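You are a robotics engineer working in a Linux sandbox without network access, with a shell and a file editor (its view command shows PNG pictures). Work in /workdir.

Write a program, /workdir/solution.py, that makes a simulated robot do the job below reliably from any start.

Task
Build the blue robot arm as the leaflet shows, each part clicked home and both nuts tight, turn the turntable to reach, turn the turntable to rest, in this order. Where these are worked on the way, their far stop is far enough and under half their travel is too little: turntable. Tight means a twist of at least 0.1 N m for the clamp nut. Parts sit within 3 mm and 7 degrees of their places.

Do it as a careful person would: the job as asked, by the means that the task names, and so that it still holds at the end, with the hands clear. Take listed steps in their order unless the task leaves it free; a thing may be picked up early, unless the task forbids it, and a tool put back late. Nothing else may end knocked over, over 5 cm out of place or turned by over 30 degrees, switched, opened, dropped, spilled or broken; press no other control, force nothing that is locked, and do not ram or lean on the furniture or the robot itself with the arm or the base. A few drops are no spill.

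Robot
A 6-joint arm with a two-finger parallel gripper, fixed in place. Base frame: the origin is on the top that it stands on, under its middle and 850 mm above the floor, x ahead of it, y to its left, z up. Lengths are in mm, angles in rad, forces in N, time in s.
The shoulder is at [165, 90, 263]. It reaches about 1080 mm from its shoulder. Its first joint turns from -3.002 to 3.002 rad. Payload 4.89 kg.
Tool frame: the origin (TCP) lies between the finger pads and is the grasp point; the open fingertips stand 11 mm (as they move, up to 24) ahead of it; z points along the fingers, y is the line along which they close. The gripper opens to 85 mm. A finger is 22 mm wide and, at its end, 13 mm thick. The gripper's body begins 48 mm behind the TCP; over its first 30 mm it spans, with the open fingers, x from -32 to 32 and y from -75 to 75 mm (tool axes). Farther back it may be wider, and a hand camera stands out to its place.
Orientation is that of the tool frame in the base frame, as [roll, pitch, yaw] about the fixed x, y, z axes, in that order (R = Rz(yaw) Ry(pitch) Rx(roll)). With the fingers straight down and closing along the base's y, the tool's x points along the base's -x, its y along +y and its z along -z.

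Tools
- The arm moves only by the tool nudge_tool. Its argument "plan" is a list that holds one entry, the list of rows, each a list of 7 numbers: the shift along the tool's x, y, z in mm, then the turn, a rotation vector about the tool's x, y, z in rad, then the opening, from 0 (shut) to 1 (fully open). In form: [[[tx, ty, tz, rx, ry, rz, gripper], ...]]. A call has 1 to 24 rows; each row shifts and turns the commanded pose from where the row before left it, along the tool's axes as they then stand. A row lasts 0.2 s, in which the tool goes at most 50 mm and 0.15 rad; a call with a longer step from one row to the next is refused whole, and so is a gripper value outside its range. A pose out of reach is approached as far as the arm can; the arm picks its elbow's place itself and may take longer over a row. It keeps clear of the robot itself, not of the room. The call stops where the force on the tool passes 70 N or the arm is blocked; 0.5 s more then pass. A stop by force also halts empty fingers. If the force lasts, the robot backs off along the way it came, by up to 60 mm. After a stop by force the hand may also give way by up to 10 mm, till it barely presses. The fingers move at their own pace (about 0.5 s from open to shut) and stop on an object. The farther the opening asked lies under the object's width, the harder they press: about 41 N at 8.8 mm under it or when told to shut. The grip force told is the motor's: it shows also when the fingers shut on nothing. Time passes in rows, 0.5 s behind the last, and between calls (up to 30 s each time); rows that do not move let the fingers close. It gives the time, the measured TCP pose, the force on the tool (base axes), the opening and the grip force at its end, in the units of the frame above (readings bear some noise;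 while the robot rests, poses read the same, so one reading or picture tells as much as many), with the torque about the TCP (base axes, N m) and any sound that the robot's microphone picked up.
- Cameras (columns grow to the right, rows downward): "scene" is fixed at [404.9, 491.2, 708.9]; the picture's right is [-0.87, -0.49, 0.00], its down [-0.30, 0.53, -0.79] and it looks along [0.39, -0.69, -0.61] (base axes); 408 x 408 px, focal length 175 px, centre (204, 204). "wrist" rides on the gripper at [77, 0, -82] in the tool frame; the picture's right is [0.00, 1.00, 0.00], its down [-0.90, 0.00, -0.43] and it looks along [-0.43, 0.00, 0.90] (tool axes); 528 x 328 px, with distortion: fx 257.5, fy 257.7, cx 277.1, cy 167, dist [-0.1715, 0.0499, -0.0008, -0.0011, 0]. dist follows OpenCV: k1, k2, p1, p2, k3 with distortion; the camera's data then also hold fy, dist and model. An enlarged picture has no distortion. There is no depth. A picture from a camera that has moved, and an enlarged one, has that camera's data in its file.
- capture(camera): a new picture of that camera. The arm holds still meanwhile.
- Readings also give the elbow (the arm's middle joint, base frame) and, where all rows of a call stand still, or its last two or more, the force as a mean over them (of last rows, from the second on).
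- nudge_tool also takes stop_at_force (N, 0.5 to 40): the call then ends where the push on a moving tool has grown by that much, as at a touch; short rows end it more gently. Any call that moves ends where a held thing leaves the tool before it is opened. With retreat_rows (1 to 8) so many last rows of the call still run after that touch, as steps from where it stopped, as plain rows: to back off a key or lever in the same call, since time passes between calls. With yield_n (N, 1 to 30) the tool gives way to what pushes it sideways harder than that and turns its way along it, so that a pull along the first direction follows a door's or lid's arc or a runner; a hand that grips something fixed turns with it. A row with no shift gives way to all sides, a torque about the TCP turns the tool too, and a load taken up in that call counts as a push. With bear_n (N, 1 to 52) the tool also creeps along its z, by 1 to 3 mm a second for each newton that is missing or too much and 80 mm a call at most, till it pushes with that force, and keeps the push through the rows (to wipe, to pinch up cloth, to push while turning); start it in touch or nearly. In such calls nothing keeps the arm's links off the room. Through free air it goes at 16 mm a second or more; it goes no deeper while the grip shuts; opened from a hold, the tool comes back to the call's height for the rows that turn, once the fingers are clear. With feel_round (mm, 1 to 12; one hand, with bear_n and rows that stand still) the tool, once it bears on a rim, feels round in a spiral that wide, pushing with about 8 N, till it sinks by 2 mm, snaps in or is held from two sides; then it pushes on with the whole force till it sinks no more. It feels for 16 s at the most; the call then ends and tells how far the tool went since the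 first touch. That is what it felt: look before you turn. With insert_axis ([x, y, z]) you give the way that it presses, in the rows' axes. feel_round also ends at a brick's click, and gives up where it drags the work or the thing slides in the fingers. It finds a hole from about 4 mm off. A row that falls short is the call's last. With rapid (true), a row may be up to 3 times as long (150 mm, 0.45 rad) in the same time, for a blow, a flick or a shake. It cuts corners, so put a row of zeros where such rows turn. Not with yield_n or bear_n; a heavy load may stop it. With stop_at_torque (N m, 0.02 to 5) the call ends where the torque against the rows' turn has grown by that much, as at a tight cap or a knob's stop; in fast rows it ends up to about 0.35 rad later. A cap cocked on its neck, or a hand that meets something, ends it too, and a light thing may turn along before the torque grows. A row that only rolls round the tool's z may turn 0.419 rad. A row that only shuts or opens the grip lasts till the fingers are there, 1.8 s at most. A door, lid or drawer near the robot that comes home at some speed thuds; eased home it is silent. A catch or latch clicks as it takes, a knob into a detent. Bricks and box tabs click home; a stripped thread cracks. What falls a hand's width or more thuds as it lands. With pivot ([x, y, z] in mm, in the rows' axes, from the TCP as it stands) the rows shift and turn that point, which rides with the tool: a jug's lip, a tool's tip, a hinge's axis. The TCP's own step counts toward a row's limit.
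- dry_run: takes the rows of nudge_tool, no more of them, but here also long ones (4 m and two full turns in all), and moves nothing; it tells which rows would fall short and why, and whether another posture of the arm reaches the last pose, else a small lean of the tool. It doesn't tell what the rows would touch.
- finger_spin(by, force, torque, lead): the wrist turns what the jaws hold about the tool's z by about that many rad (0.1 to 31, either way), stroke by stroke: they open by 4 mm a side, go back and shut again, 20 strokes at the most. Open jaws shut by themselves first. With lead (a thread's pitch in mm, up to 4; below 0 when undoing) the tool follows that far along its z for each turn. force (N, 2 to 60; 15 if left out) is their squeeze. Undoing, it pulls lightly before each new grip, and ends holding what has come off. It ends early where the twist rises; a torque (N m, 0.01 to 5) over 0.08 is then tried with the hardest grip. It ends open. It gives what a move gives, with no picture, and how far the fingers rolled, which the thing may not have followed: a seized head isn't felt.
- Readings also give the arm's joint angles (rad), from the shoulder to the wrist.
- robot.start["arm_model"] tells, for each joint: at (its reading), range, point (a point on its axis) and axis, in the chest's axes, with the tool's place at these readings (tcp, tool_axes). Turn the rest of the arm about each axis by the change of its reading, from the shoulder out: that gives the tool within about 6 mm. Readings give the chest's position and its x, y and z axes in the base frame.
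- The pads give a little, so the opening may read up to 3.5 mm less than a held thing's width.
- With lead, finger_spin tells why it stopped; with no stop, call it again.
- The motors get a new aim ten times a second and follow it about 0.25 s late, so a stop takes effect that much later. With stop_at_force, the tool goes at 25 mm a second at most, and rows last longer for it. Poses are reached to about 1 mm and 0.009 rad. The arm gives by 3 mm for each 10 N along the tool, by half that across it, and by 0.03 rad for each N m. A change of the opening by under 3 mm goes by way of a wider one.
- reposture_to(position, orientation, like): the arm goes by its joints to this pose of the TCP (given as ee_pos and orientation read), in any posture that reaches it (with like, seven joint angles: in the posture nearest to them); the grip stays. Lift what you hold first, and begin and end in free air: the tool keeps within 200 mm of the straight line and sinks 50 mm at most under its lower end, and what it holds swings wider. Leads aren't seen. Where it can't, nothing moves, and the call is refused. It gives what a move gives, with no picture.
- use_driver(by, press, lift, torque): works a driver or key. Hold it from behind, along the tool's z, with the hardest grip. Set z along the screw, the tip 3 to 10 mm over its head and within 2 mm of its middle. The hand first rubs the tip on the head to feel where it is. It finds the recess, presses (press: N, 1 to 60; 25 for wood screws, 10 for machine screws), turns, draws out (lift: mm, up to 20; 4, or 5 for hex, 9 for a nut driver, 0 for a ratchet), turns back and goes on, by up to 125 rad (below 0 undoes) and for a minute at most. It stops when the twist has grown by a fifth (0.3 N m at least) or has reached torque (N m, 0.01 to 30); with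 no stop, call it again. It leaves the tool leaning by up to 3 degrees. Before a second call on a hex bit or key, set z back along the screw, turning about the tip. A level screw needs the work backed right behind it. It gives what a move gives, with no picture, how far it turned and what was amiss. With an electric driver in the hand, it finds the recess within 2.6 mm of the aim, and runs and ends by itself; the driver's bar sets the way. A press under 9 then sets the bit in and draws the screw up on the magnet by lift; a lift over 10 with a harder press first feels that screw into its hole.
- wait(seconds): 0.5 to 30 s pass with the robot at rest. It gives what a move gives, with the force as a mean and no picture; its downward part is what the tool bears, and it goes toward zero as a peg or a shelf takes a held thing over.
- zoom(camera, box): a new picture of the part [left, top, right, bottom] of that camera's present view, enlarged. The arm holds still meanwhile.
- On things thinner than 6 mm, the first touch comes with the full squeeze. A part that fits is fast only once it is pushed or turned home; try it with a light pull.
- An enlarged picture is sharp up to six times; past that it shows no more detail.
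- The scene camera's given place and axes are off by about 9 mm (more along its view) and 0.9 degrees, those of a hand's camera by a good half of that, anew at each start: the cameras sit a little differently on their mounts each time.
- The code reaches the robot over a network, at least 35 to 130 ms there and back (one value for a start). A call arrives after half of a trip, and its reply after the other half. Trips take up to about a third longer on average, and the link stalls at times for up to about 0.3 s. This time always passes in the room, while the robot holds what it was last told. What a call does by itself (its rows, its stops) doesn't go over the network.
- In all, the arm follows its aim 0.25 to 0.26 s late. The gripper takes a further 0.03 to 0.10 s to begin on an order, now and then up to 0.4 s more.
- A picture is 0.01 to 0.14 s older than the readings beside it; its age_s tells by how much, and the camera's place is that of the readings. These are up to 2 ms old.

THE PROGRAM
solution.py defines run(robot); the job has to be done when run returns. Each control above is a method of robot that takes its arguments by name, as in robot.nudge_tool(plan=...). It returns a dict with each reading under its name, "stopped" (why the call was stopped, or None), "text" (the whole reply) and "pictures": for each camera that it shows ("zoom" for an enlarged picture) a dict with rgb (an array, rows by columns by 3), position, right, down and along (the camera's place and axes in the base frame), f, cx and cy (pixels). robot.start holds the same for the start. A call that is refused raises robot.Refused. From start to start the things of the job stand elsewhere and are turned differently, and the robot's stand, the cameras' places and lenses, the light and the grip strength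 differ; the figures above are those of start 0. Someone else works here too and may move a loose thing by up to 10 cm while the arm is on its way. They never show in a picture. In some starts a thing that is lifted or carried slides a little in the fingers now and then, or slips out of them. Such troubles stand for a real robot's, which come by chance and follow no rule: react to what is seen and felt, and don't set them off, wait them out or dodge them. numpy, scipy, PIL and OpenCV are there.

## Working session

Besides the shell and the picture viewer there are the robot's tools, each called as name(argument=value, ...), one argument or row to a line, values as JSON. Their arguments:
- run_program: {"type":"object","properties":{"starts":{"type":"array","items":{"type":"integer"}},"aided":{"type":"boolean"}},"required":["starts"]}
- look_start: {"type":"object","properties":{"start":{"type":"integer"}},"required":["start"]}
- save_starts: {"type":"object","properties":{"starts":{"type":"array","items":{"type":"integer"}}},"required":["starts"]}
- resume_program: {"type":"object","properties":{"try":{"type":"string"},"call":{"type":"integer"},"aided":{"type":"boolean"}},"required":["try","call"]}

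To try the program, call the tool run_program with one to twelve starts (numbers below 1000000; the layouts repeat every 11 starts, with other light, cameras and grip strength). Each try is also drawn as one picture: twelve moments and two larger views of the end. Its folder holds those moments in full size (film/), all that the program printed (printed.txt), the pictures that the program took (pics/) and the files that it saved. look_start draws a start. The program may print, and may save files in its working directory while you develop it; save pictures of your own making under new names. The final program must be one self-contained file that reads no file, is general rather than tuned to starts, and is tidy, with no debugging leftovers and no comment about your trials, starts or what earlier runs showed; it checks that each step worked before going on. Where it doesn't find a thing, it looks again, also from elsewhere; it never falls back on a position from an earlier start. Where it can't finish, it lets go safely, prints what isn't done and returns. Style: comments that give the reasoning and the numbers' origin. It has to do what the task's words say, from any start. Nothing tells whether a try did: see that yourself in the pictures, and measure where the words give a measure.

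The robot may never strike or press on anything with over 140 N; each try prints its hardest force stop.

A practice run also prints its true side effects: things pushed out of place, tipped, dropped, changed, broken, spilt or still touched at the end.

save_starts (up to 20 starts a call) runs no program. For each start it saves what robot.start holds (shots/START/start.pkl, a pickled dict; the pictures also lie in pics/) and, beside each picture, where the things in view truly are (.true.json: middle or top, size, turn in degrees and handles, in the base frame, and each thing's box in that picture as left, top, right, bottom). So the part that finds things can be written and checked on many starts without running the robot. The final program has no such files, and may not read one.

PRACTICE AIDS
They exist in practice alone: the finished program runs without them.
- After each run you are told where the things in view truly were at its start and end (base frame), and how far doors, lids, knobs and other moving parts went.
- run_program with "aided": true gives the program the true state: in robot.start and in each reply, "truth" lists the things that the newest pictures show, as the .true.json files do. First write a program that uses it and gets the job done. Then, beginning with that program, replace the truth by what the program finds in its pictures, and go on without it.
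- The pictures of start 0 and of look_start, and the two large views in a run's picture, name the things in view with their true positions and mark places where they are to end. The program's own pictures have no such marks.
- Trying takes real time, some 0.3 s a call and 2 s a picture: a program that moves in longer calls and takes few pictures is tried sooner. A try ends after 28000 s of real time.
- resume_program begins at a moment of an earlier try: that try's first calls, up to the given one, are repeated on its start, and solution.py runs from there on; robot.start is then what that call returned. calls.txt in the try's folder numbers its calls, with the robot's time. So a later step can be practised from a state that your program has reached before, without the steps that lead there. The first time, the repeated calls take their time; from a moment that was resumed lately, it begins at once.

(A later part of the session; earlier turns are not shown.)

run_program(
  starts=[140,141,142,143,144,145,146,147,148,149,150,151],
)

```text
start 140: the program ran to its end; ended at 1370 s after 776 calls; force stops 0; side effects: none; picture: runs/045_start140/film.png
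truly, at the start (base frame, mm): robot arm base middle [885.0, 205.0, 31.0], turned 0.0 degrees; clamp bar middle [562.0, -51.0, 12.0], turned -64.0 degrees; control board middle [877.0, 53.0, 18.0], turned 63.0 degrees; battery pack middle [962.0, 33.0, 15.0], turned 16.0 degrees; shoulder servo middle [575.0, 131.0, 19.0], turned 166.0 degrees; clamp nut middle [995.0, 100.0, 7.0], turned -125.0 degrees; upper arm middle [685.0, 97.0, 27.0], turned -71.0 degrees; elbow servo middle [460.0, 131.0, 18.0], turned 163.0 degrees; servo clip middle [876.0, -69.0, 17.0], turned -112.0 degrees; forearm middle [429.0, -34.0, 20.0], turned -138.0 degrees; claw plate middle [1075.0, 20.0, 11.0], turned 25.0 degrees; claw finger middle [713.0, -58.0, 14.0], turned 0.0 degrees; claw finger middle [822.0, -67.0, 14.0], turned -114.0 degrees; turntable middle [869.0, 208.0, 68.0], turned to 0.0 degrees (shut 0.0, open 120.0)
truly, at the end (base frame, mm): robot arm base middle [884.0, 205.0, 31.0], turned 0.0 degrees; clamp bar middle [868.0, 221.0, 93.0], turned 0.0 degrees; control board middle [967.0, 183.0, 26.0], turned 0.0 degrees; battery pack middle [966.0, 237.0, 21.0], turned 0.0 degrees; shoulder servo middle [868.0, 207.0, 88.0], turned 0.0 degrees; clamp nut middle [834.0, 221.0, 104.0], turned 22.0 degrees; clamp nut middle [902.0, 221.0, 104.0], turned 134.0 degrees; upper arm middle [848.0, 198.0, 145.0], turned 0.0 degrees; elbow servo middle [846.0, 193.0, 209.0], turned 1.0 degrees; servo clip middle [846.0, 207.0, 199.0], turned 0.0 degrees; forearm middle [788.0, 175.0, 228.0], turned 0.0 degrees; claw plate middle [711.0, 176.0, 242.0], turned 0.0 degrees; claw servo middle [711.0, 176.0, 251.0], turned 0.0 degrees; claw finger middle [659.0, 193.0, 242.0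], turned 0.0 degrees; claw finger middle [659.0, 159.0, 242.0], turned -1.0 degrees; turntable middle [868.0, 208.0, 68.0], turned to 0.0 degrees (shut 0.0, open 120.0)
truly, parts that move: turntable turns from 0 (shut) to 120 (open) degrees: 0 at the start, 0 to 120 on the way, 0 at the end; proto drawer slides from 0 (shut) to 118 (open) mm: 0 at the start, 0 to 0 on the way, 0 at the end; servo tester switch turns from -12 (shut) to 12 (open) degrees: -12 at the start, -12 to -12 on the way, -12 at the end; servo angle dial turns from -90 (shut) to 90 (open) degrees: -0 at the start, -0 to -0 on the way, -0 at the end; fifth-lowest-row far-right drawer slides from 0 (shut) to 118 (open) mm: 4 at the start, 4 to 4 on the way, 4 at the end
forearm: it slipped out of the fingers
green claw finger: it slipped out of the fingers
The arm is built, and was turned to REACH and to REST.

start 141: the program ran to its end; ended at 1404 s after 714 calls; force stops 0; side effects: none; picture: runs/045_start141/film.png
truly, at the start (base frame, mm): robot arm base middle [885.0, 205.0, 31.0], turned 0.0 degrees; clamp bar middle [703.0, 108.0, 10.0], turned 70.0 degrees; control board middle [1037.0, 71.0, 10.0], turned 175.0 degrees; battery pack middle [889.0, -93.0, 17.0], turned 43.0 degrees; shoulder servo middle [500.0, -73.0, 27.0], turned 164.0 degrees; clamp nut middle [463.0, 123.0, 7.0], turned 25.0 degrees; clamp nut middle [411.0, -20.0, 7.0], turned 136.0 degrees; upper arm middle [444.0, 58.0, 23.0], turned -119.0 degrees; elbow servo middle [601.0, -9.0, 26.0], turned -5.0 degrees; servo clip middle [758.0, -104.0, 13.0], turned -172.0 degrees; forearm middle [596.0, -109.0, 10.0], turned 152.0 degrees; claw plate middle [863.0, 44.0, 19.0],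 turned 88.0 degrees; claw servo middle [816.0, 112.0, 15.0], turned 81.0 degrees; claw finger middle [756.0, -3.0, 14.0], turned 4.0 degrees; turntable middle [869.0, 208.0, 68.0], turned to 0.0 degrees (shut 0.0, open 120.0)
truly, at the end (base frame, mm): robot arm base middle [884.0, 206.0, 31.0], turned 0.0 degrees; clamp bar middle [869.0, 222.0, 93.0], turned 0.0 degrees; control board middle [968.0, 184.0, 26.0], turned 0.0 degrees; battery pack middle [966.0, 238.0, 22.0], turned 0.0 degrees; shoulder servo middle [868.0, 207.0, 88.0], turned 0.0 degrees; clamp nut middle [834.0, 221.0, 104.0], turned 14.0 degrees; clamp nut middle [902.0, 222.0, 104.0], turned 136.0 degrees; upper arm middle [848.0, 198.0, 145.0], turned 0.0 degrees; elbow servo middle [846.0, 193.0, 209.0], turned 0.0 degrees; servo clip middle [846.0, 207.0, 199.0], turned 0.0 degrees; forearm middle [788.0, 175.0, 228.0], turned 0.0 degrees; claw plate middle [711.0, 175.0, 242.0], turned 0.0 degrees; claw servo middle [711.0, 175.0, 251.0], turned -1.0 degrees; claw finger middle [659.0, 192.0, 242.0], turned 0.0 degrees; claw finger middle [659.0, 158.0, 242.0], turned 0.0 degrees; turntable middle [868.0, 209.0, 68.0], turned to 0.0 degrees (shut 0.0, open 120.0)
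truly, parts that move: turntable turns from 0 (shut) to 120 (open) degrees: 0 at the start, 0 to 120 on the way, 0 at the end; sweep button slides from 0 (shut) to 3 (open) mm: -0 at the start, -0 to -0 on the way, -0 at the end; motors drawer slides from 0 (shut) to 118 (open) mm: 0 at the start, 0 to 0 on the way, 0 at the end; fifth-lowest-row far-right drawer slides from 0 (shut) to 118 (open) mm: 4 at the start, 4 to 4 on the way, 4 at the end
The arm is built, and was turned to REACH and to REST.

start 142: the program ran to its end; ended at 1395 s after 730 calls; force stops 0; side effects: none; picture: runs/045_start142/film.png
truly, at the start (base frame, mm): robot arm base middle [885.0, 205.0, 31.0], turned 0.0 degrees; clamp bar middle [415.0, 101.0, 4.0], turned 61.0 degrees; control board middle [896.0, 52.0, 18.0], turned 88.0 degrees; battery pack middle [909.0, -60.0, 19.0], turned -65.0 degrees; shoulder servo middle [515.0, 112.0, 23.0], turned 102.0 degrees; clamp nut middle [618.0, 29.0, 15.0], turned 132.0 degrees; clamp nut middle [466.0, -59.0, 8.0], turned -84.0 degrees; upper arm middle [521.0, -11.0, 27.0], turned -45.0 degrees; elbow servo middle [419.0, -20.0, 18.0], turned -21.0 degrees; forearm middle [726.0, -52.0, 28.0], turned 55.0 degrees; claw plate middle [820.0, -14.0, 19.0], turned -100.0 degrees; claw servo middle [645.0, 125.0, 15.0], turned 156.0 degrees; claw finger middle [805.0, 105.0, 10.0], turned 177.0 degrees; claw finger middle [1073.0, 118.0, 6.0], turned 45.0 degrees; turntable middle [869.0, 208.0, 68.0], turned to 0.0 degrees (shut 0.0, open 120.0); plywood parts board middle [710.0, 5.0, 12.0], turned 0.0 degrees
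truly, at the end (base frame, mm): robot arm base middle [884.0, 206.0, 31.0], turned 0.0 degrees; clamp bar middle [869.0, 221.0, 93.0], turned 0.0 degrees; control board middle [967.0, 184.0, 26.0], turned 0.0 degrees; battery pack middle [966.0, 238.0, 22.0], turned 0.0 degrees; shoulder servo middle [868.0, 207.0, 88.0], turned 0.0 degrees; clamp nut middle [834.0, 222.0, 104.0], turned 113.0 degrees; clamp nut middle [902.0, 222.0, 104.0], turned 107.0 degrees; upper arm middle [848.0, 199.0, 145.0], turned 0.0 degrees; elbow servo middle [846.0, 193.0, 209.0], turned 1.0 degrees; servo clip middle [846.0, 208.0, 199.0], turned 180.0 degrees; forearm middle [788.0, 175.0, 228.0], turned 1.0 degrees; claw plate middle [711.0, 174.0, 242.0], turned 0.0 degrees; claw servo middle [711.0, 174.0, 251.0], turned 0.0 degrees; claw finger middle [659.0, 191.0, 242.0], turned 1.0 degrees; claw finger middle [659.0, 157.0, 242.0], turned 0.0 degrees; turntable middle [868.0, 209.0, 68.0], turned to 0.0 degrees (shut 0.0, open 120.0)
truly, parts that move: turntable turns from 0 (shut) to 120 (open) degrees: 0 at the start, 0 to 120 on the way, 0 at the end
The arm is built, and was turned to REACH and to REST.

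start 143: the program ran to its end; ended at 1355 s after 715 calls; force stops 0; side effects: none; picture: runs/045_start143/film.png
truly, at the start (base frame, mm): robot arm base middle [885.0, 205.0, 31.0], turned 0.0 degrees; clamp bar middle [700.0, 71.0, 12.0], turned -3.0 degrees; control board middle [996.0, 20.0, 10.0], turned -62.0 degrees; battery pack middle [919.0, -79.0, 19.0], turned 81.0 degrees; shoulder servo middle [604.0, 106.0, 24.0], turned -144.0 degrees; clamp nut middle [541.0, 5.0, 15.0], turned 59.0 degrees; upper arm middle [486.0, 73.0, 25.0], turned 153.0 degrees; elbow servo middle [601.0, -9.0, 26.0], turned -5.0 degrees; servo clip middle [467.0, -48.0, 17.0], turned 9.0 degrees; forearm middle [661.0, -100.0, 20.0], turned 179.0 degrees; claw plate middle [812.0, 56.0, 19.0], turned 3.0 degrees; claw finger middle [809.0, -78.0, 14.0], turned 131.0 degrees; claw finger middle [744.0, -17.0, 14.0], turned -4.0 degrees; turntable middle [869.0, 208.0, 68.0], turned to 0.0 degrees (shut 0.0, open 120.0); battery pack middle [288.0, 241.0, 46.0], turned 0.0 degrees; fifth-lowest-row far-left drawer middle [441.0, 619.0, 262.0], slid to 0.0 (shut 0.0, open 118.0)
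truly, at the end (base frame, mm): robot arm base middle [884.0, 206.0, 31.0], turned 0.0 degrees; clamp bar middle [869.0, 221.0, 93.0], turned 0.0 degrees; control board middle [967.0, 184.0, 26.0], turned 0.0 degrees; battery pack middle [966.0, 238.0, 21.0], turned 0.0 degrees; shoulder servo middle [868.0, 207.0, 88.0], turned 0.0 degrees; clamp nut middle [902.0, 222.0, 104.0], turned -158.0 degrees; clamp nut middle [834.0, 222.0, 104.0], turned 39.0 degrees; upper arm middle [848.0, 199.0, 145.0], turned -1.0 degrees; elbow servo middle [846.0, 193.0, 209.0], turned 0.0 degrees; servo clip middle [846.0, 208.0, 199.0], turned -180.0 degrees; forearm middle [788.0, 176.0, 228.0], turned 0.0 degrees; claw plate middle [711.0, 176.0, 242.0], turned 0.0 degrees; claw servo middle [711.0, 176.0, 251.0], turned 0.0 degrees; claw finger middle [659.0, 192.0, 242.0], turned 0.0 degrees; claw finger middle [659.0, 159.0, 242.0], turned 0.0 degrees; turntable middle [868.0, 209.0, 68.0], turned to 0.0 degrees (shut 0.0, open 120.0)
truly, parts that move: turntable turns from 0 (shut) to 120 (open) degrees: 0 at the start, 0 to 120 on the way, 0 at the end; fifth-lowest-row far-left drawer slides from 0 (shut) to 118 (open) mm: 0 at the start, 0 to 0 on the way, 0 at the end; boards drawer slides from 0 (shut) to 118 (open) mm: 0 at the start, 0 to 0 on the way, 0 at the end; proto drawer slides from 0 (shut) to 118 (open) mm: 0 at the start, 0 to 0 on the way, 0 at the end; sweep button slides from 0 (shut) to 3 (open) mm: -0 at the start, -0 to -0 on the way, -0 at the end
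control board: it no longer lies where it did
The arm is built, and was turned to REACH and to REST.

start 144: the program ran to its end; ended at 1407 s after 734 calls; force stops 0; side effects: none; picture: runs/045_start144/film.png
truly, at the start (base frame, mm): robot arm base middle [771.0, -481.0, 31.0], turned -45.0 degrees; clamp bar middle [785.0, -751.0, 4.0], turned -66.0 degrees; control board middle [737.0, -609.0, 10.0], turned 165.0 degrees; battery pack middle [565.0, -559.0, 19.0], turned 1.0 degrees; shoulder servo middle [486.0, -330.0, 24.0], turned -15.0 degrees; clamp nut middle [645.0, -616.0, 15.0], turned 176.0 degrees; clamp nut middle [482.0, -534.0, 15.0], turned 172.0 degrees; upper arm middle [317.0, -308.0, 19.0], turned -70.0 degrees; elbow servo middle [363.0, -204.0, 18.0], turned 167.0 degrees; servo clip middle [268.0, -263.0, 13.0], turned -83.0 degrees; forearm middle [380.0, -513.0, 26.0], turned 157.0 degrees; claw plate middle [563.0, -437.0, 19.0], turned 170.0 degrees; claw servo middle [473.0, -621.0, 15.0], turned -166.0 degrees; claw finger middle [359.0, -365.0, 14.0], turned 122.0 degrees; claw finger middle [605.0, -666.0, 14.0], turned -110.0 degrees; turntable middle [762.0, -467.0, 68.0], turned to 0.0 degrees (shut 0.0, open 120.0)
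truly, at the end (base frame, mm): robot arm base middle [771.0, -480.0, 31.0], turned -45.0 degrees; clamp bar middle [770.0, -457.0, 93.0], turned -45.0 degrees; control board middle [814.0, -554.0, 26.0], turned -45.0 degrees; battery pack middle [852.0, -515.0, 21.0], turned -45.0 degrees; shoulder servo middle [761.0, -467.0, 88.0], turned -45.0 degrees; clamp nut middle [747.0, -433.0, 104.0], turned -173.0 degrees; clamp nut middle [795.0, -481.0, 104.0], turned 169.0 degrees; upper arm middle [741.0, -459.0, 145.0], turned -45.0 degrees; elbow servo middle [735.0, -461.0, 209.0], turned -45.0 degrees; servo clip middle [745.0, -451.0, 199.0], turned -45.0 degrees; forearm middle [682.0, -433.0, 229.0], turned -45.0 degrees; claw plate middle [627.0, -378.0, 242.0], turned -45.0 degrees; claw servo middle [622.0, -373.0, 250.0], turned -45.0 degrees; claw finger middle [359.0, -365.0, 14.0], turned 122.0 degrees; claw finger middle [605.0, -666.0, 14.0], turned -110.0 degrees; turntable middle [762.0, -466.0, 68.0], turned to 0.0 degrees (shut 0.0, open 120.0)
truly, parts that move: turntable turns from 0 (shut) to 120 (open) degrees: 0 at the start, 0 to 0.3 on the way, 0 at the end
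claw servo: it slipped out of the fingers
Giving up: the claw servo was not found.
Not done: the claw servo is not in; the green claw finger is not in; the blue claw finger is not in; the turntable was not turned to REACH; the turntable was not turned back to REST.

start 145: the program ran to its end; ended at 1281 s after 686 calls; force stops 0; side effects: none; picture: runs/045_start145/film.png
truly, at the start (base frame, mm): robot arm base middle [885.0, 205.0, 31.0], turned 0.0 degrees; clamp bar middle [447.0, -101.0, 4.0], turned -5.0 degrees; control board middle [914.0, 78.0, 18.0], turned -80.0 degrees; battery pack middle [861.0, -67.0, 19.0], turned 19.0 degrees; shoulder servo middle [426.0, 126.0, 19.0], turned 71.0 degrees; clamp nut middle [934.0, -23.0, 15.0], turned 81.0 degrees; clamp nut middle [592.0, -109.0, 7.0], turned -123.0 degrees; upper arm middle [521.0, 110.0, 23.0], turned 91.0 degrees; elbow servo middle [584.0, 62.0, 26.0], turned -168.0 degrees; servo clip middle [666.0, 127.0, 13.0], turned -2.0 degrees; forearm middle [505.0, -35.0, 28.0], turned -30.0 degrees; claw plate middle [830.0, 70.0, 19.0], turned 148.0 degrees; claw servo middle [683.0, 40.0, 23.0], turned 179.0 degrees; claw finger middle [696.0, -15.0, 14.0], turned 24.0 degrees; claw finger middle [735.0, 118.0, 11.0], turned 83.0 degrees; turntable middle [869.0, 208.0, 68.0], turned to 0.0 degrees (shut 0.0, open 120.0)
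truly, at the end (base frame, mm): robot arm base middle [884.0, 206.0, 31.0], turned 0.0 degrees; clamp bar middle [868.0, 221.0, 93.0], turned -1.0 degrees; control board middle [968.0, 184.0, 26.0], turned 0.0 degrees; battery pack middle [966.0, 238.0, 22.0], turned 0.0 degrees; shoulder servo middle [868.0, 207.0, 88.0], turned 0.0 degrees; clamp nut middle [834.0, 221.0, 104.0], turned 121.0 degrees; clamp nut middle [902.0, 222.0, 104.0], turned -75.0 degrees; upper arm middle [848.0, 199.0, 145.0], turned -1.0 degrees; elbow servo middle [846.0, 193.0, 209.0], turned 0.0 degrees; servo clip middle [846.0, 208.0, 199.0], turned -1.0 degrees; forearm middle [788.0, 176.0, 228.0], turned -1.0 degrees; claw plate middle [711.0, 177.0, 242.0], turned 0.0 degrees; claw servo middle [711.0, 177.0, 251.0], turned -1.0 degrees; claw finger middle [659.0, 194.0, 242.0], turned 0.0 degrees; claw finger middle [659.0, 160.0, 242.0], turned -1.0 degrees; turntable middle [868.0, 209.0, 68.0], turned to 0.0 degrees (shut 0.0, open 120.0)
truly, parts that move: turntable turns from 0 (shut) to 120 (open) degrees: 0 at the start, 0 to 120 on the way, 0 at the end
The arm is built, and was turned to REACH and to REST.

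start 146: the program ran to its end; ended at 1440 s after 764 calls; force stops 0; side effects: none; picture: runs/045_start146/film.png
truly, at the start (base frame, mm): robot arm base middle [771.0, -481.0, 31.0], turned -45.0 degrees; clamp bar middle [552.0, -410.0, 11.0], turned 29.0 degrees; control board middle [595.0, -583.0, 18.0], turned 61.0 degrees; battery pack middle [567.0, -658.0, 19.0], turned 131.0 degrees; shoulder servo middle [476.0, -607.0, 25.0], turned 137.0 degrees; clamp nut middle [533.0, -507.0, 15.0], turned 121.0 degrees; clamp nut middle [285.0, -224.0, 7.0], turned -34.0 degrees; upper arm middle [352.0, -327.0, 25.0], turned -2.0 degrees; elbow servo middle [490.0, -346.0, 24.0], turned 173.0 degrees; servo clip middle [494.0, -472.0, 21.0], turned 35.0 degrees; forearm middle [372.0, -434.0, 28.0], turned 62.0 degrees; claw plate middle [835.0, -706.0, 11.0], turned 170.0 degrees; claw servo middle [614.0, -436.0, 15.0], turned -63.0 degrees; claw finger middle [735.0, -653.0, 6.0], turned -55.0 degrees; claw finger middle [664.0, -537.0, 14.0], turned 177.0 degrees; turntable middle [762.0, -467.0, 68.0], turned to 0.0 degrees (shut 0.0, open 120.0)
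truly, at the end (base frame, mm): robot arm base middle [771.0, -479.0, 31.0], turned -45.0 degrees; clamp bar middle [770.0, -457.0, 93.0], turned -45.0 degrees; control board middle [814.0, -553.0, 26.0], turned -45.0 degrees; battery pack middle [852.0, -514.0, 21.0], turned -45.0 degrees; shoulder servo middle [761.0, -467.0, 88.0], turned -45.0 degrees; clamp nut middle [747.0, -433.0, 104.0], turned 95.0 degrees; clamp nut middle [795.0, -481.0, 104.0], turned -48.0 degrees; upper arm middle [741.0, -459.0, 145.0], turned -45.0 degrees; elbow servo middle [735.0, -461.0, 209.0], turned -45.0 degrees; servo clip middle [745.0, -451.0, 199.0], turned 135.0 degrees; forearm middle [682.0, -432.0, 228.0], turned -45.0 degrees; claw plate middle [628.0, -377.0, 242.0], turned -45.0 degrees; claw servo middle [628.0, -377.0, 251.0], turned -45.0 degrees; claw finger middle [603.0, -329.0, 242.0], turned -45.0 degrees; claw finger middle [579.0, -353.0, 242.0], turned -44.0 degrees; turntable middle [762.0, -466.0, 68.0], turned to 0.0 degrees (shut 0.0, open 120.0)
truly, parts that move: turntable turns from 0 (shut) to 120 (open) degrees: 0 at the start, 0 to 120 on the way, 0 at the end
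The arm is built, and was turned to REACH and to REST.

start 147: the program ran to its end; ended at 1548 s after 813 calls; force stops 0; side effects: none; picture: runs/045_start147/film.png
truly, at the start (base frame, mm): robot arm base middle [885.0, 205.0, 31.0], turned 0.0 degrees; clamp bar middle [719.0, 1.0, 12.0], turned -143.0 degrees; control board middle [674.0, 128.0, 10.0], turned 13.0 degrees; battery pack middle [1052.0, -49.0, 11.0], turned -68.0 degrees; shoulder servo middle [811.0, -84.0, 27.0], turned -88.0 degrees; clamp nut middle [474.0, 12.0, 7.0], turned 162.0 degrees; clamp nut middle [748.0, -110.0, 7.0], turned -57.0 degrees; upper arm middle [459.0, 78.0, 23.0], turned 79.0 degrees; elbow servo middle [418.0, 21.0, 18.0], turned -163.0 degrees; servo clip middle [568.0, -16.0, 21.0], turned -152.0 degrees; forearm middle [632.0, -118.0, 7.0], turned -165.0 degrees; claw plate middle [1022.0, 65.0, 11.0], turned -161.0 degrees; claw servo middle [803.0, 9.0, 23.0], turned 121.0 degrees; claw finger middle [974.0, -27.0, 6.0], turned -7.0 degrees; claw finger middle [848.0, 71.0, 14.0], turned 73.0 degrees; turntable middle [869.0, 208.0, 68.0], turned to 0.0 degrees (shut 0.0, open 120.0)
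truly, at the end (base frame, mm): robot arm base middle [884.0, 205.0, 31.0], turned 0.0 degrees; clamp bar middle [869.0, 221.0, 93.0], turned -180.0 degrees; control board middle [967.0, 184.0, 26.0], turned 0.0 degrees; battery pack middle [966.0, 238.0, 22.0], turned 0.0 degrees; shoulder servo middle [868.0, 207.0, 88.0], turned 1.0 degrees; clamp nut middle [834.0, 221.0, 104.0], turned 144.0 degrees; clamp nut middle [902.0, 221.0, 104.0], turned -15.0 degrees; upper arm middle [849.0, 198.0, 145.0], turned 0.0 degrees; elbow servo middle [846.0, 192.0, 209.0], turned 0.0 degrees; servo clip middle [846.0, 207.0, 199.0], turned 0.0 degrees; forearm middle [788.0, 174.0, 228.0], turned 0.0 degrees; claw plate middle [711.0, 174.0, 242.0], turned 0.0 degrees; claw servo middle [711.0, 174.0, 251.0], turned 1.0 degrees; claw finger middle [659.0, 191.0, 242.0], turned 1.0 degrees; claw finger middle [659.0, 157.0, 242.0], turned 0.0 degrees; turntable middle [868.0, 208.0, 68.0], turned to 0.0 degrees (shut 0.0, open 120.0)
truly, parts that move: turntable turns from 0 (shut) to 120 (open) degrees: 0 at the start, 0 to 120 on the way, 0 at the end
battery pack: it slipped out of the fingers
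claw servo: it slipped out of the fingers
The arm is built, and was turned to REACH and to REST.

start 148: the program ran to its end; ended at 1359 s after 728 calls; force stops 0; side effects: none; picture: runs/045_start148/film.png
truly, at the start (base frame, mm): robot arm base middle [885.0, 205.0, 31.0], turned 0.0 degrees; clamp bar middle [1030.0, 37.0, 4.0], turned 98.0 degrees; control board middle [896.0, 52.0, 18.0], turned 88.0 degrees; battery pack middle [927.0, -17.0, 19.0], turned 38.0 degrees; shoulder servo middle [574.0, 106.0, 25.0], turned 32.0 degrees; clamp nut middle [859.0, -95.0, 7.0], turned -144.0 degrees; clamp nut middle [482.0, 123.0, 7.0], turned 177.0 degrees; upper arm middle [670.0, 117.0, 23.0], turned -54.0 degrees; elbow servo middle [700.0, -16.0, 26.0], turned -65.0 degrees; servo clip middle [447.0, 41.0, 13.0], turned -170.0 degrees; forearm middle [697.0, -97.0, 20.0], turned 175.0 degrees; claw plate middle [793.0, 76.0, 19.0], turned 163.0 degrees; claw finger middle [525.0, -13.0, 14.0], turned -70.0 degrees; turntable middle [869.0, 208.0, 68.0], turned to 0.0 degrees (shut 0.0, open 120.0)
truly, at the end (base frame, mm): robot arm base middle [884.0, 206.0, 31.0], turned 0.0 degrees; clamp bar middle [869.0, 222.0, 93.0], turned 180.0 degrees; control board middle [967.0, 184.0, 26.0], turned 0.0 degrees; battery pack middle [966.0, 238.0, 22.0], turned 0.0 degrees; shoulder servo middle [868.0, 207.0, 88.0], turned 0.0 degrees; clamp nut middle [834.0, 222.0, 104.0], turned -71.0 degrees; clamp nut middle [902.0, 222.0, 104.0], turned 180.0 degrees; upper arm middle [848.0, 199.0, 145.0], turned 0.0 degrees; elbow servo middle [846.0, 193.0, 209.0], turned 0.0 degrees; servo clip middle [846.0, 208.0, 199.0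], turned -1.0 degrees; forearm middle [788.0, 176.0, 228.0], turned 0.0 degrees; claw plate middle [711.0, 176.0, 242.0], turned 0.0 degrees; claw servo middle [711.0, 176.0, 251.0], turned 0.0 degrees; claw finger middle [659.0, 192.0, 242.0], turned 0.0 degrees; claw finger middle [659.0, 158.0, 242.0], turned 0.0 degrees; turntable middle [868.0, 209.0, 68.0], turned to 0.0 degrees (shut 0.0, open 120.0)
truly, parts that move: turntable turns from 0 (shut) to 120 (open) degrees: 0 at the start, 0 to 120 on the way, 0 at the end; proto drawer slides from 0 (shut) to 118 (open) mm: 0 at the start, 0 to 0 on the way, 0 at the end; fifth-lowest-row far-right drawer slides from 0 (shut) to 118 (open) mm: 4 at the start, 4 to 4 on the way, 4 at the end; servo tester switch turns from -12 (shut) to 12 (open) degrees: -12 at the start, -12 to -12 on the way, -12 at the end; servo angle dial turns from -90 (shut) to 90 (open) degrees: -0 at the start, -0 to -0 on the way, -0 at the end
clamp bar: the fingers shut to 0 mm on it, not to 16
The arm is built, and was turned to REACH and to REST.

start 149: the program ran to its end; ended at 1462 s after 773 calls; force stops 0; side effects: none; picture: runs/045_start149/film.png
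truly, at the start (base frame, mm): robot arm base middle [959.0, 208.0, 31.0], turned -2.0 degrees; clamp bar middle [486.0, 129.0, 4.0], turned -40.0 degrees; control board middle [908.0, 88.0, 18.0], turned -145.0 degrees; battery pack middle [899.0, -88.0, 18.0], turned -49.0 degrees; shoulder servo middle [594.0, 83.0, 27.0], turned -51.0 degrees; clamp nut middle [516.0, 24.0, 15.0], turned 14.0 degrees; clamp nut middle [947.0, 29.0, 7.0], turned 97.0 degrees; upper arm middle [714.0, -48.0, 27.0], turned -24.0 degrees; elbow servo middle [437.0, 13.0, 18.0], turned 30.0 degrees; servo clip middle [410.0, -50.0, 13.0], turned 177.0 degrees; forearm middle [628.0, -50.0, 28.0], turned 176.0 degrees; claw plate middle [812.0, 52.0, 19.0], turned 90.0 degrees; claw servo middle [694.0, -102.0, 15.0], turned 50.0 degrees; claw finger middle [922.0, -21.0, 14.0], turned 7.0 degrees; claw finger middle [805.0, -52.0, 14.0], turned 0.0 degrees; turntable middle [943.0, 212.0, 68.0], turned to 0.0 degrees (shut 0.0, open 120.0)
truly, at the end (base frame, mm): robot arm base middle [917.0, 199.0, 31.0], turned -1.0 degrees; clamp bar middle [902.0, 216.0, 93.0], turned -2.0 degrees; control board middle [999.0, 175.0, 26.0], turned -1.0 degrees; battery pack middle [1000.0, 229.0, 22.0], turned -2.0 degrees; shoulder servo middle [901.0, 201.0, 88.0], turned -2.0 degrees; clamp nut middle [867.0, 217.0, 104.0], turned -58.0 degrees; clamp nut middle [935.0, 215.0, 104.0], turned 59.0 degrees; upper arm middle [881.0, 193.0, 145.0], turned -2.0 degrees; elbow servo middle [879.0, 188.0, 209.0], turned -2.0 degrees; servo clip middle [879.0, 203.0, 199.0], turned 179.0 degrees; forearm middle [820.0, 172.0, 228.0], turned -2.0 degrees; claw plate middle [743.0, 174.0,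 242.0], turned -2.0 degrees; claw servo middle [743.0, 174.0, 251.0], turned -1.0 degrees; claw finger middle [691.0, 193.0, 242.0], turned -2.0 degrees; claw finger middle [690.0, 158.0, 242.0], turned -1.0 degrees; turntable middle [901.0, 203.0, 68.0], turned to 0.0 degrees (shut 0.0, open 120.0)
truly, parts that move: turntable turns from 0 (shut) to 120 (open) degrees: 0 at the start, 0 to 120 on the way, 0 at the end
servo clip: it slipped out of the fingers
forearm: it slipped out of the fingers
The arm is built, and was turned to REACH and to REST.

start 150: the program ran to its end; ended at 1234 s after 705 calls; force stops 0; side effects: none; picture: runs/045_start150/film.png
truly, at the start (base frame, mm): robot arm base middle [867.0, 200.0, 31.0], turned -3.0 degrees; clamp bar middle [858.0, 41.0, 9.0], turned -179.0 degrees; control board middle [965.0, 53.0, 10.0], turned 121.0 degrees; battery pack middle [619.0, -89.0, 18.0], turned 79.0 degrees; shoulder servo middle [519.0, 128.0, 19.0], turned 85.0 degrees; clamp nut middle [798.0, 4.0, 15.0], turned 179.0 degrees; upper arm middle [421.0, 69.0, 27.0], turned 110.0 degrees; elbow servo middle [358.0, -35.0, 18.0], turned -103.0 degrees; servo clip middle [555.0, -46.0, 21.0], turned 121.0 degrees; forearm middle [719.0, -85.0, 28.0], turned -164.0 degrees; claw plate middle [712.0, 56.0, 19.0], turned 3.0 degrees; claw servo middle [459.0, -100.0, 15.0], turned -61.0 degrees; claw finger middle [722.0, 0.0, 14.0], turned 179.0 degrees; claw finger middle [604.0, 105.0, 10.0], turned -167.0 degrees; turntable middle [851.0, 204.0, 68.0], turned to 0.0 degrees (shut 0.0, open 120.0); plywood parts board middle [610.0, 5.0, 12.0], turned 0.0 degrees
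truly, at the end (base frame, mm): robot arm base middle [866.0, 200.0, 31.0], turned -3.0 degrees; clamp bar middle [852.0, 217.0, 93.0], turned 176.0 degrees; control board middle [948.0, 174.0, 26.0], turned -3.0 degrees; battery pack middle [950.0, 227.0, 21.0], turned -3.0 degrees; shoulder servo middle [851.0, 203.0, 88.0], turned -3.0 degrees; clamp nut middle [817.0, 219.0, 104.0], turned -6.0 degrees; clamp nut middle [885.0, 215.0, 104.0], turned 165.0 degrees; upper arm middle [830.0, 195.0, 145.0], turned -4.0 degrees; elbow servo middle [828.0, 190.0, 209.0], turned -4.0 degrees; servo clip middle [829.0, 205.0, 199.0], turned 176.0 degrees; forearm middle [768.0, 176.0, 228.0], turned -4.0 degrees; claw plate middle [692.0, 181.0, 242.0], turned -4.0 degrees; claw servo middle [692.0, 181.0, 251.0], turned -3.0 degrees; claw finger middle [641.0, 202.0, 242.0], turned -4.0 degrees; claw finger middle [639.0, 167.0, 242.0], turned -3.0 degrees; turntable middle [851.0, 204.0, 68.0], turned to 0.0 degrees (shut 0.0, open 120.0)
truly, parts that move: turntable turns from 0 (shut) to 120 (open) degrees: 0 at the start, 0 to 120 on the way, 0 at the end; proto drawer slides from 0 (shut) to 118 (open) mm: 0 at the start, 0 to 0 on the way, 0 at the end
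The arm is built, and was turned to REACH and to REST.

start 151: the program ran to its end; ended at 1319 s after 716 calls; force stops 0; side effects: none; picture: runs/045_start151/film.png
truly, at the start (base frame, mm): robot arm base middle [885.0, 205.0, 31.0], turned 0.0 degrees; clamp bar middle [562.0, -51.0, 12.0], turned -64.0 degrees; control board middle [877.0, 53.0, 18.0], turned 63.0 degrees; battery pack middle [962.0, 33.0, 15.0], turned 16.0 degrees; shoulder servo middle [575.0, 131.0, 19.0], turned 166.0 degrees; upper arm middle [685.0, 97.0, 27.0], turned -71.0 degrees; elbow servo middle [460.0, 131.0, 18.0], turned 163.0 degrees; servo clip middle [876.0, -69.0, 17.0], turned -112.0 degrees; forearm middle [429.0, -34.0, 20.0], turned -138.0 degrees; claw plate middle [1075.0, 20.0, 11.0], turned 25.0 degrees; claw servo middle [796.0, 93.0, 23.0], turned 43.0 degrees; claw finger middle [713.0, -58.0, 14.0], turned 0.0 degrees; claw finger middle [822.0, -67.0, 14.0], turned -114.0 degrees; turntable middle [869.0, 208.0, 68.0], turned to 0.0 degrees (shut 0.0, open 120.0); fifth-lowest-row far-left drawer middle [441.0, 619.0, 262.0], slid to 0.0 (shut 0.0, open 118.0); relays drawer middle [441.0, 619.0, 307.0], slid to 0.0 (shut 0.0, open 118.0)
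truly, at the end (base frame, mm): robot arm base middle [884.0, 205.0, 31.0], turned 0.0 degrees; clamp bar middle [868.0, 221.0, 93.0], turned 0.0 degrees; control board middle [967.0, 183.0, 26.0], turned 0.0 degrees; battery pack middle [966.0, 237.0, 22.0], turned 0.0 degrees; shoulder servo middle [868.0, 207.0, 88.0], turned 0.0 degrees; clamp nut middle [834.0, 221.0, 104.0], turned 31.0 degrees; clamp nut middle [902.0, 221.0, 104.0], turned 138.0 degrees; upper arm middle [848.0, 198.0, 145.0], turned -1.0 degrees; elbow servo middle [846.0, 193.0, 209.0], turned 0.0 degrees; servo clip middle [846.0, 207.0, 199.0], turned 0.0 degrees; forearm middle [788.0, 176.0, 228.0], turned 0.0 degrees; claw plate middle [711.0, 176.0, 242.0], turned 0.0 degrees; claw servo middle [711.0, 176.0, 251.0], turned 0.0 degrees; claw finger middle [659.0, 193.0, 242.0], turned -1.0 degrees; claw finger middle [659.0, 159.0, 242.0], turned -1.0 degrees; turntable middle [868.0, 208.0, 68.0], turned to 0.0 degrees (shut 0.0, open 120.0)
truly, parts that move: turntable turns from 0 (shut) to 120 (open) degrees: 0 at the start, 0 to 120 on the way, 0 at the end; fifth-lowest-row far-left drawer slides from 0 (shut) to 118 (open) mm: 0 at the start, 0 to 0 on the way, 0 at the end; relays drawer slides from 0 (shut) to 118 (open) mm: 0 at the start, 0 to 0 on the way, 0 at the end; boards drawer slides from 0 (shut) to 118 (open) mm: 0 at the start, 0 to 0 on the way, 0 at the end; proto drawer slides from 0 (shut) to 118 (open) mm: 0 at the start, 0 to 0 on the way, 0 at the end; sweep button slides from 0 (shut) to 3 (open) mm: -0 at the start, -0 to -0 on the way, -0 at the end; servo tester switch turns from -12 (shut) to 12 (open) degrees: -12 at the start, -12 to -12 on the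 way, -12 at the end; fifth-lowest-row far-right drawer slides from 0 (shut) to 118 (open) mm: 4 at the start, 4 to 4 on the way, 4 at the end
The arm is built, and was turned to REACH and to REST.
```

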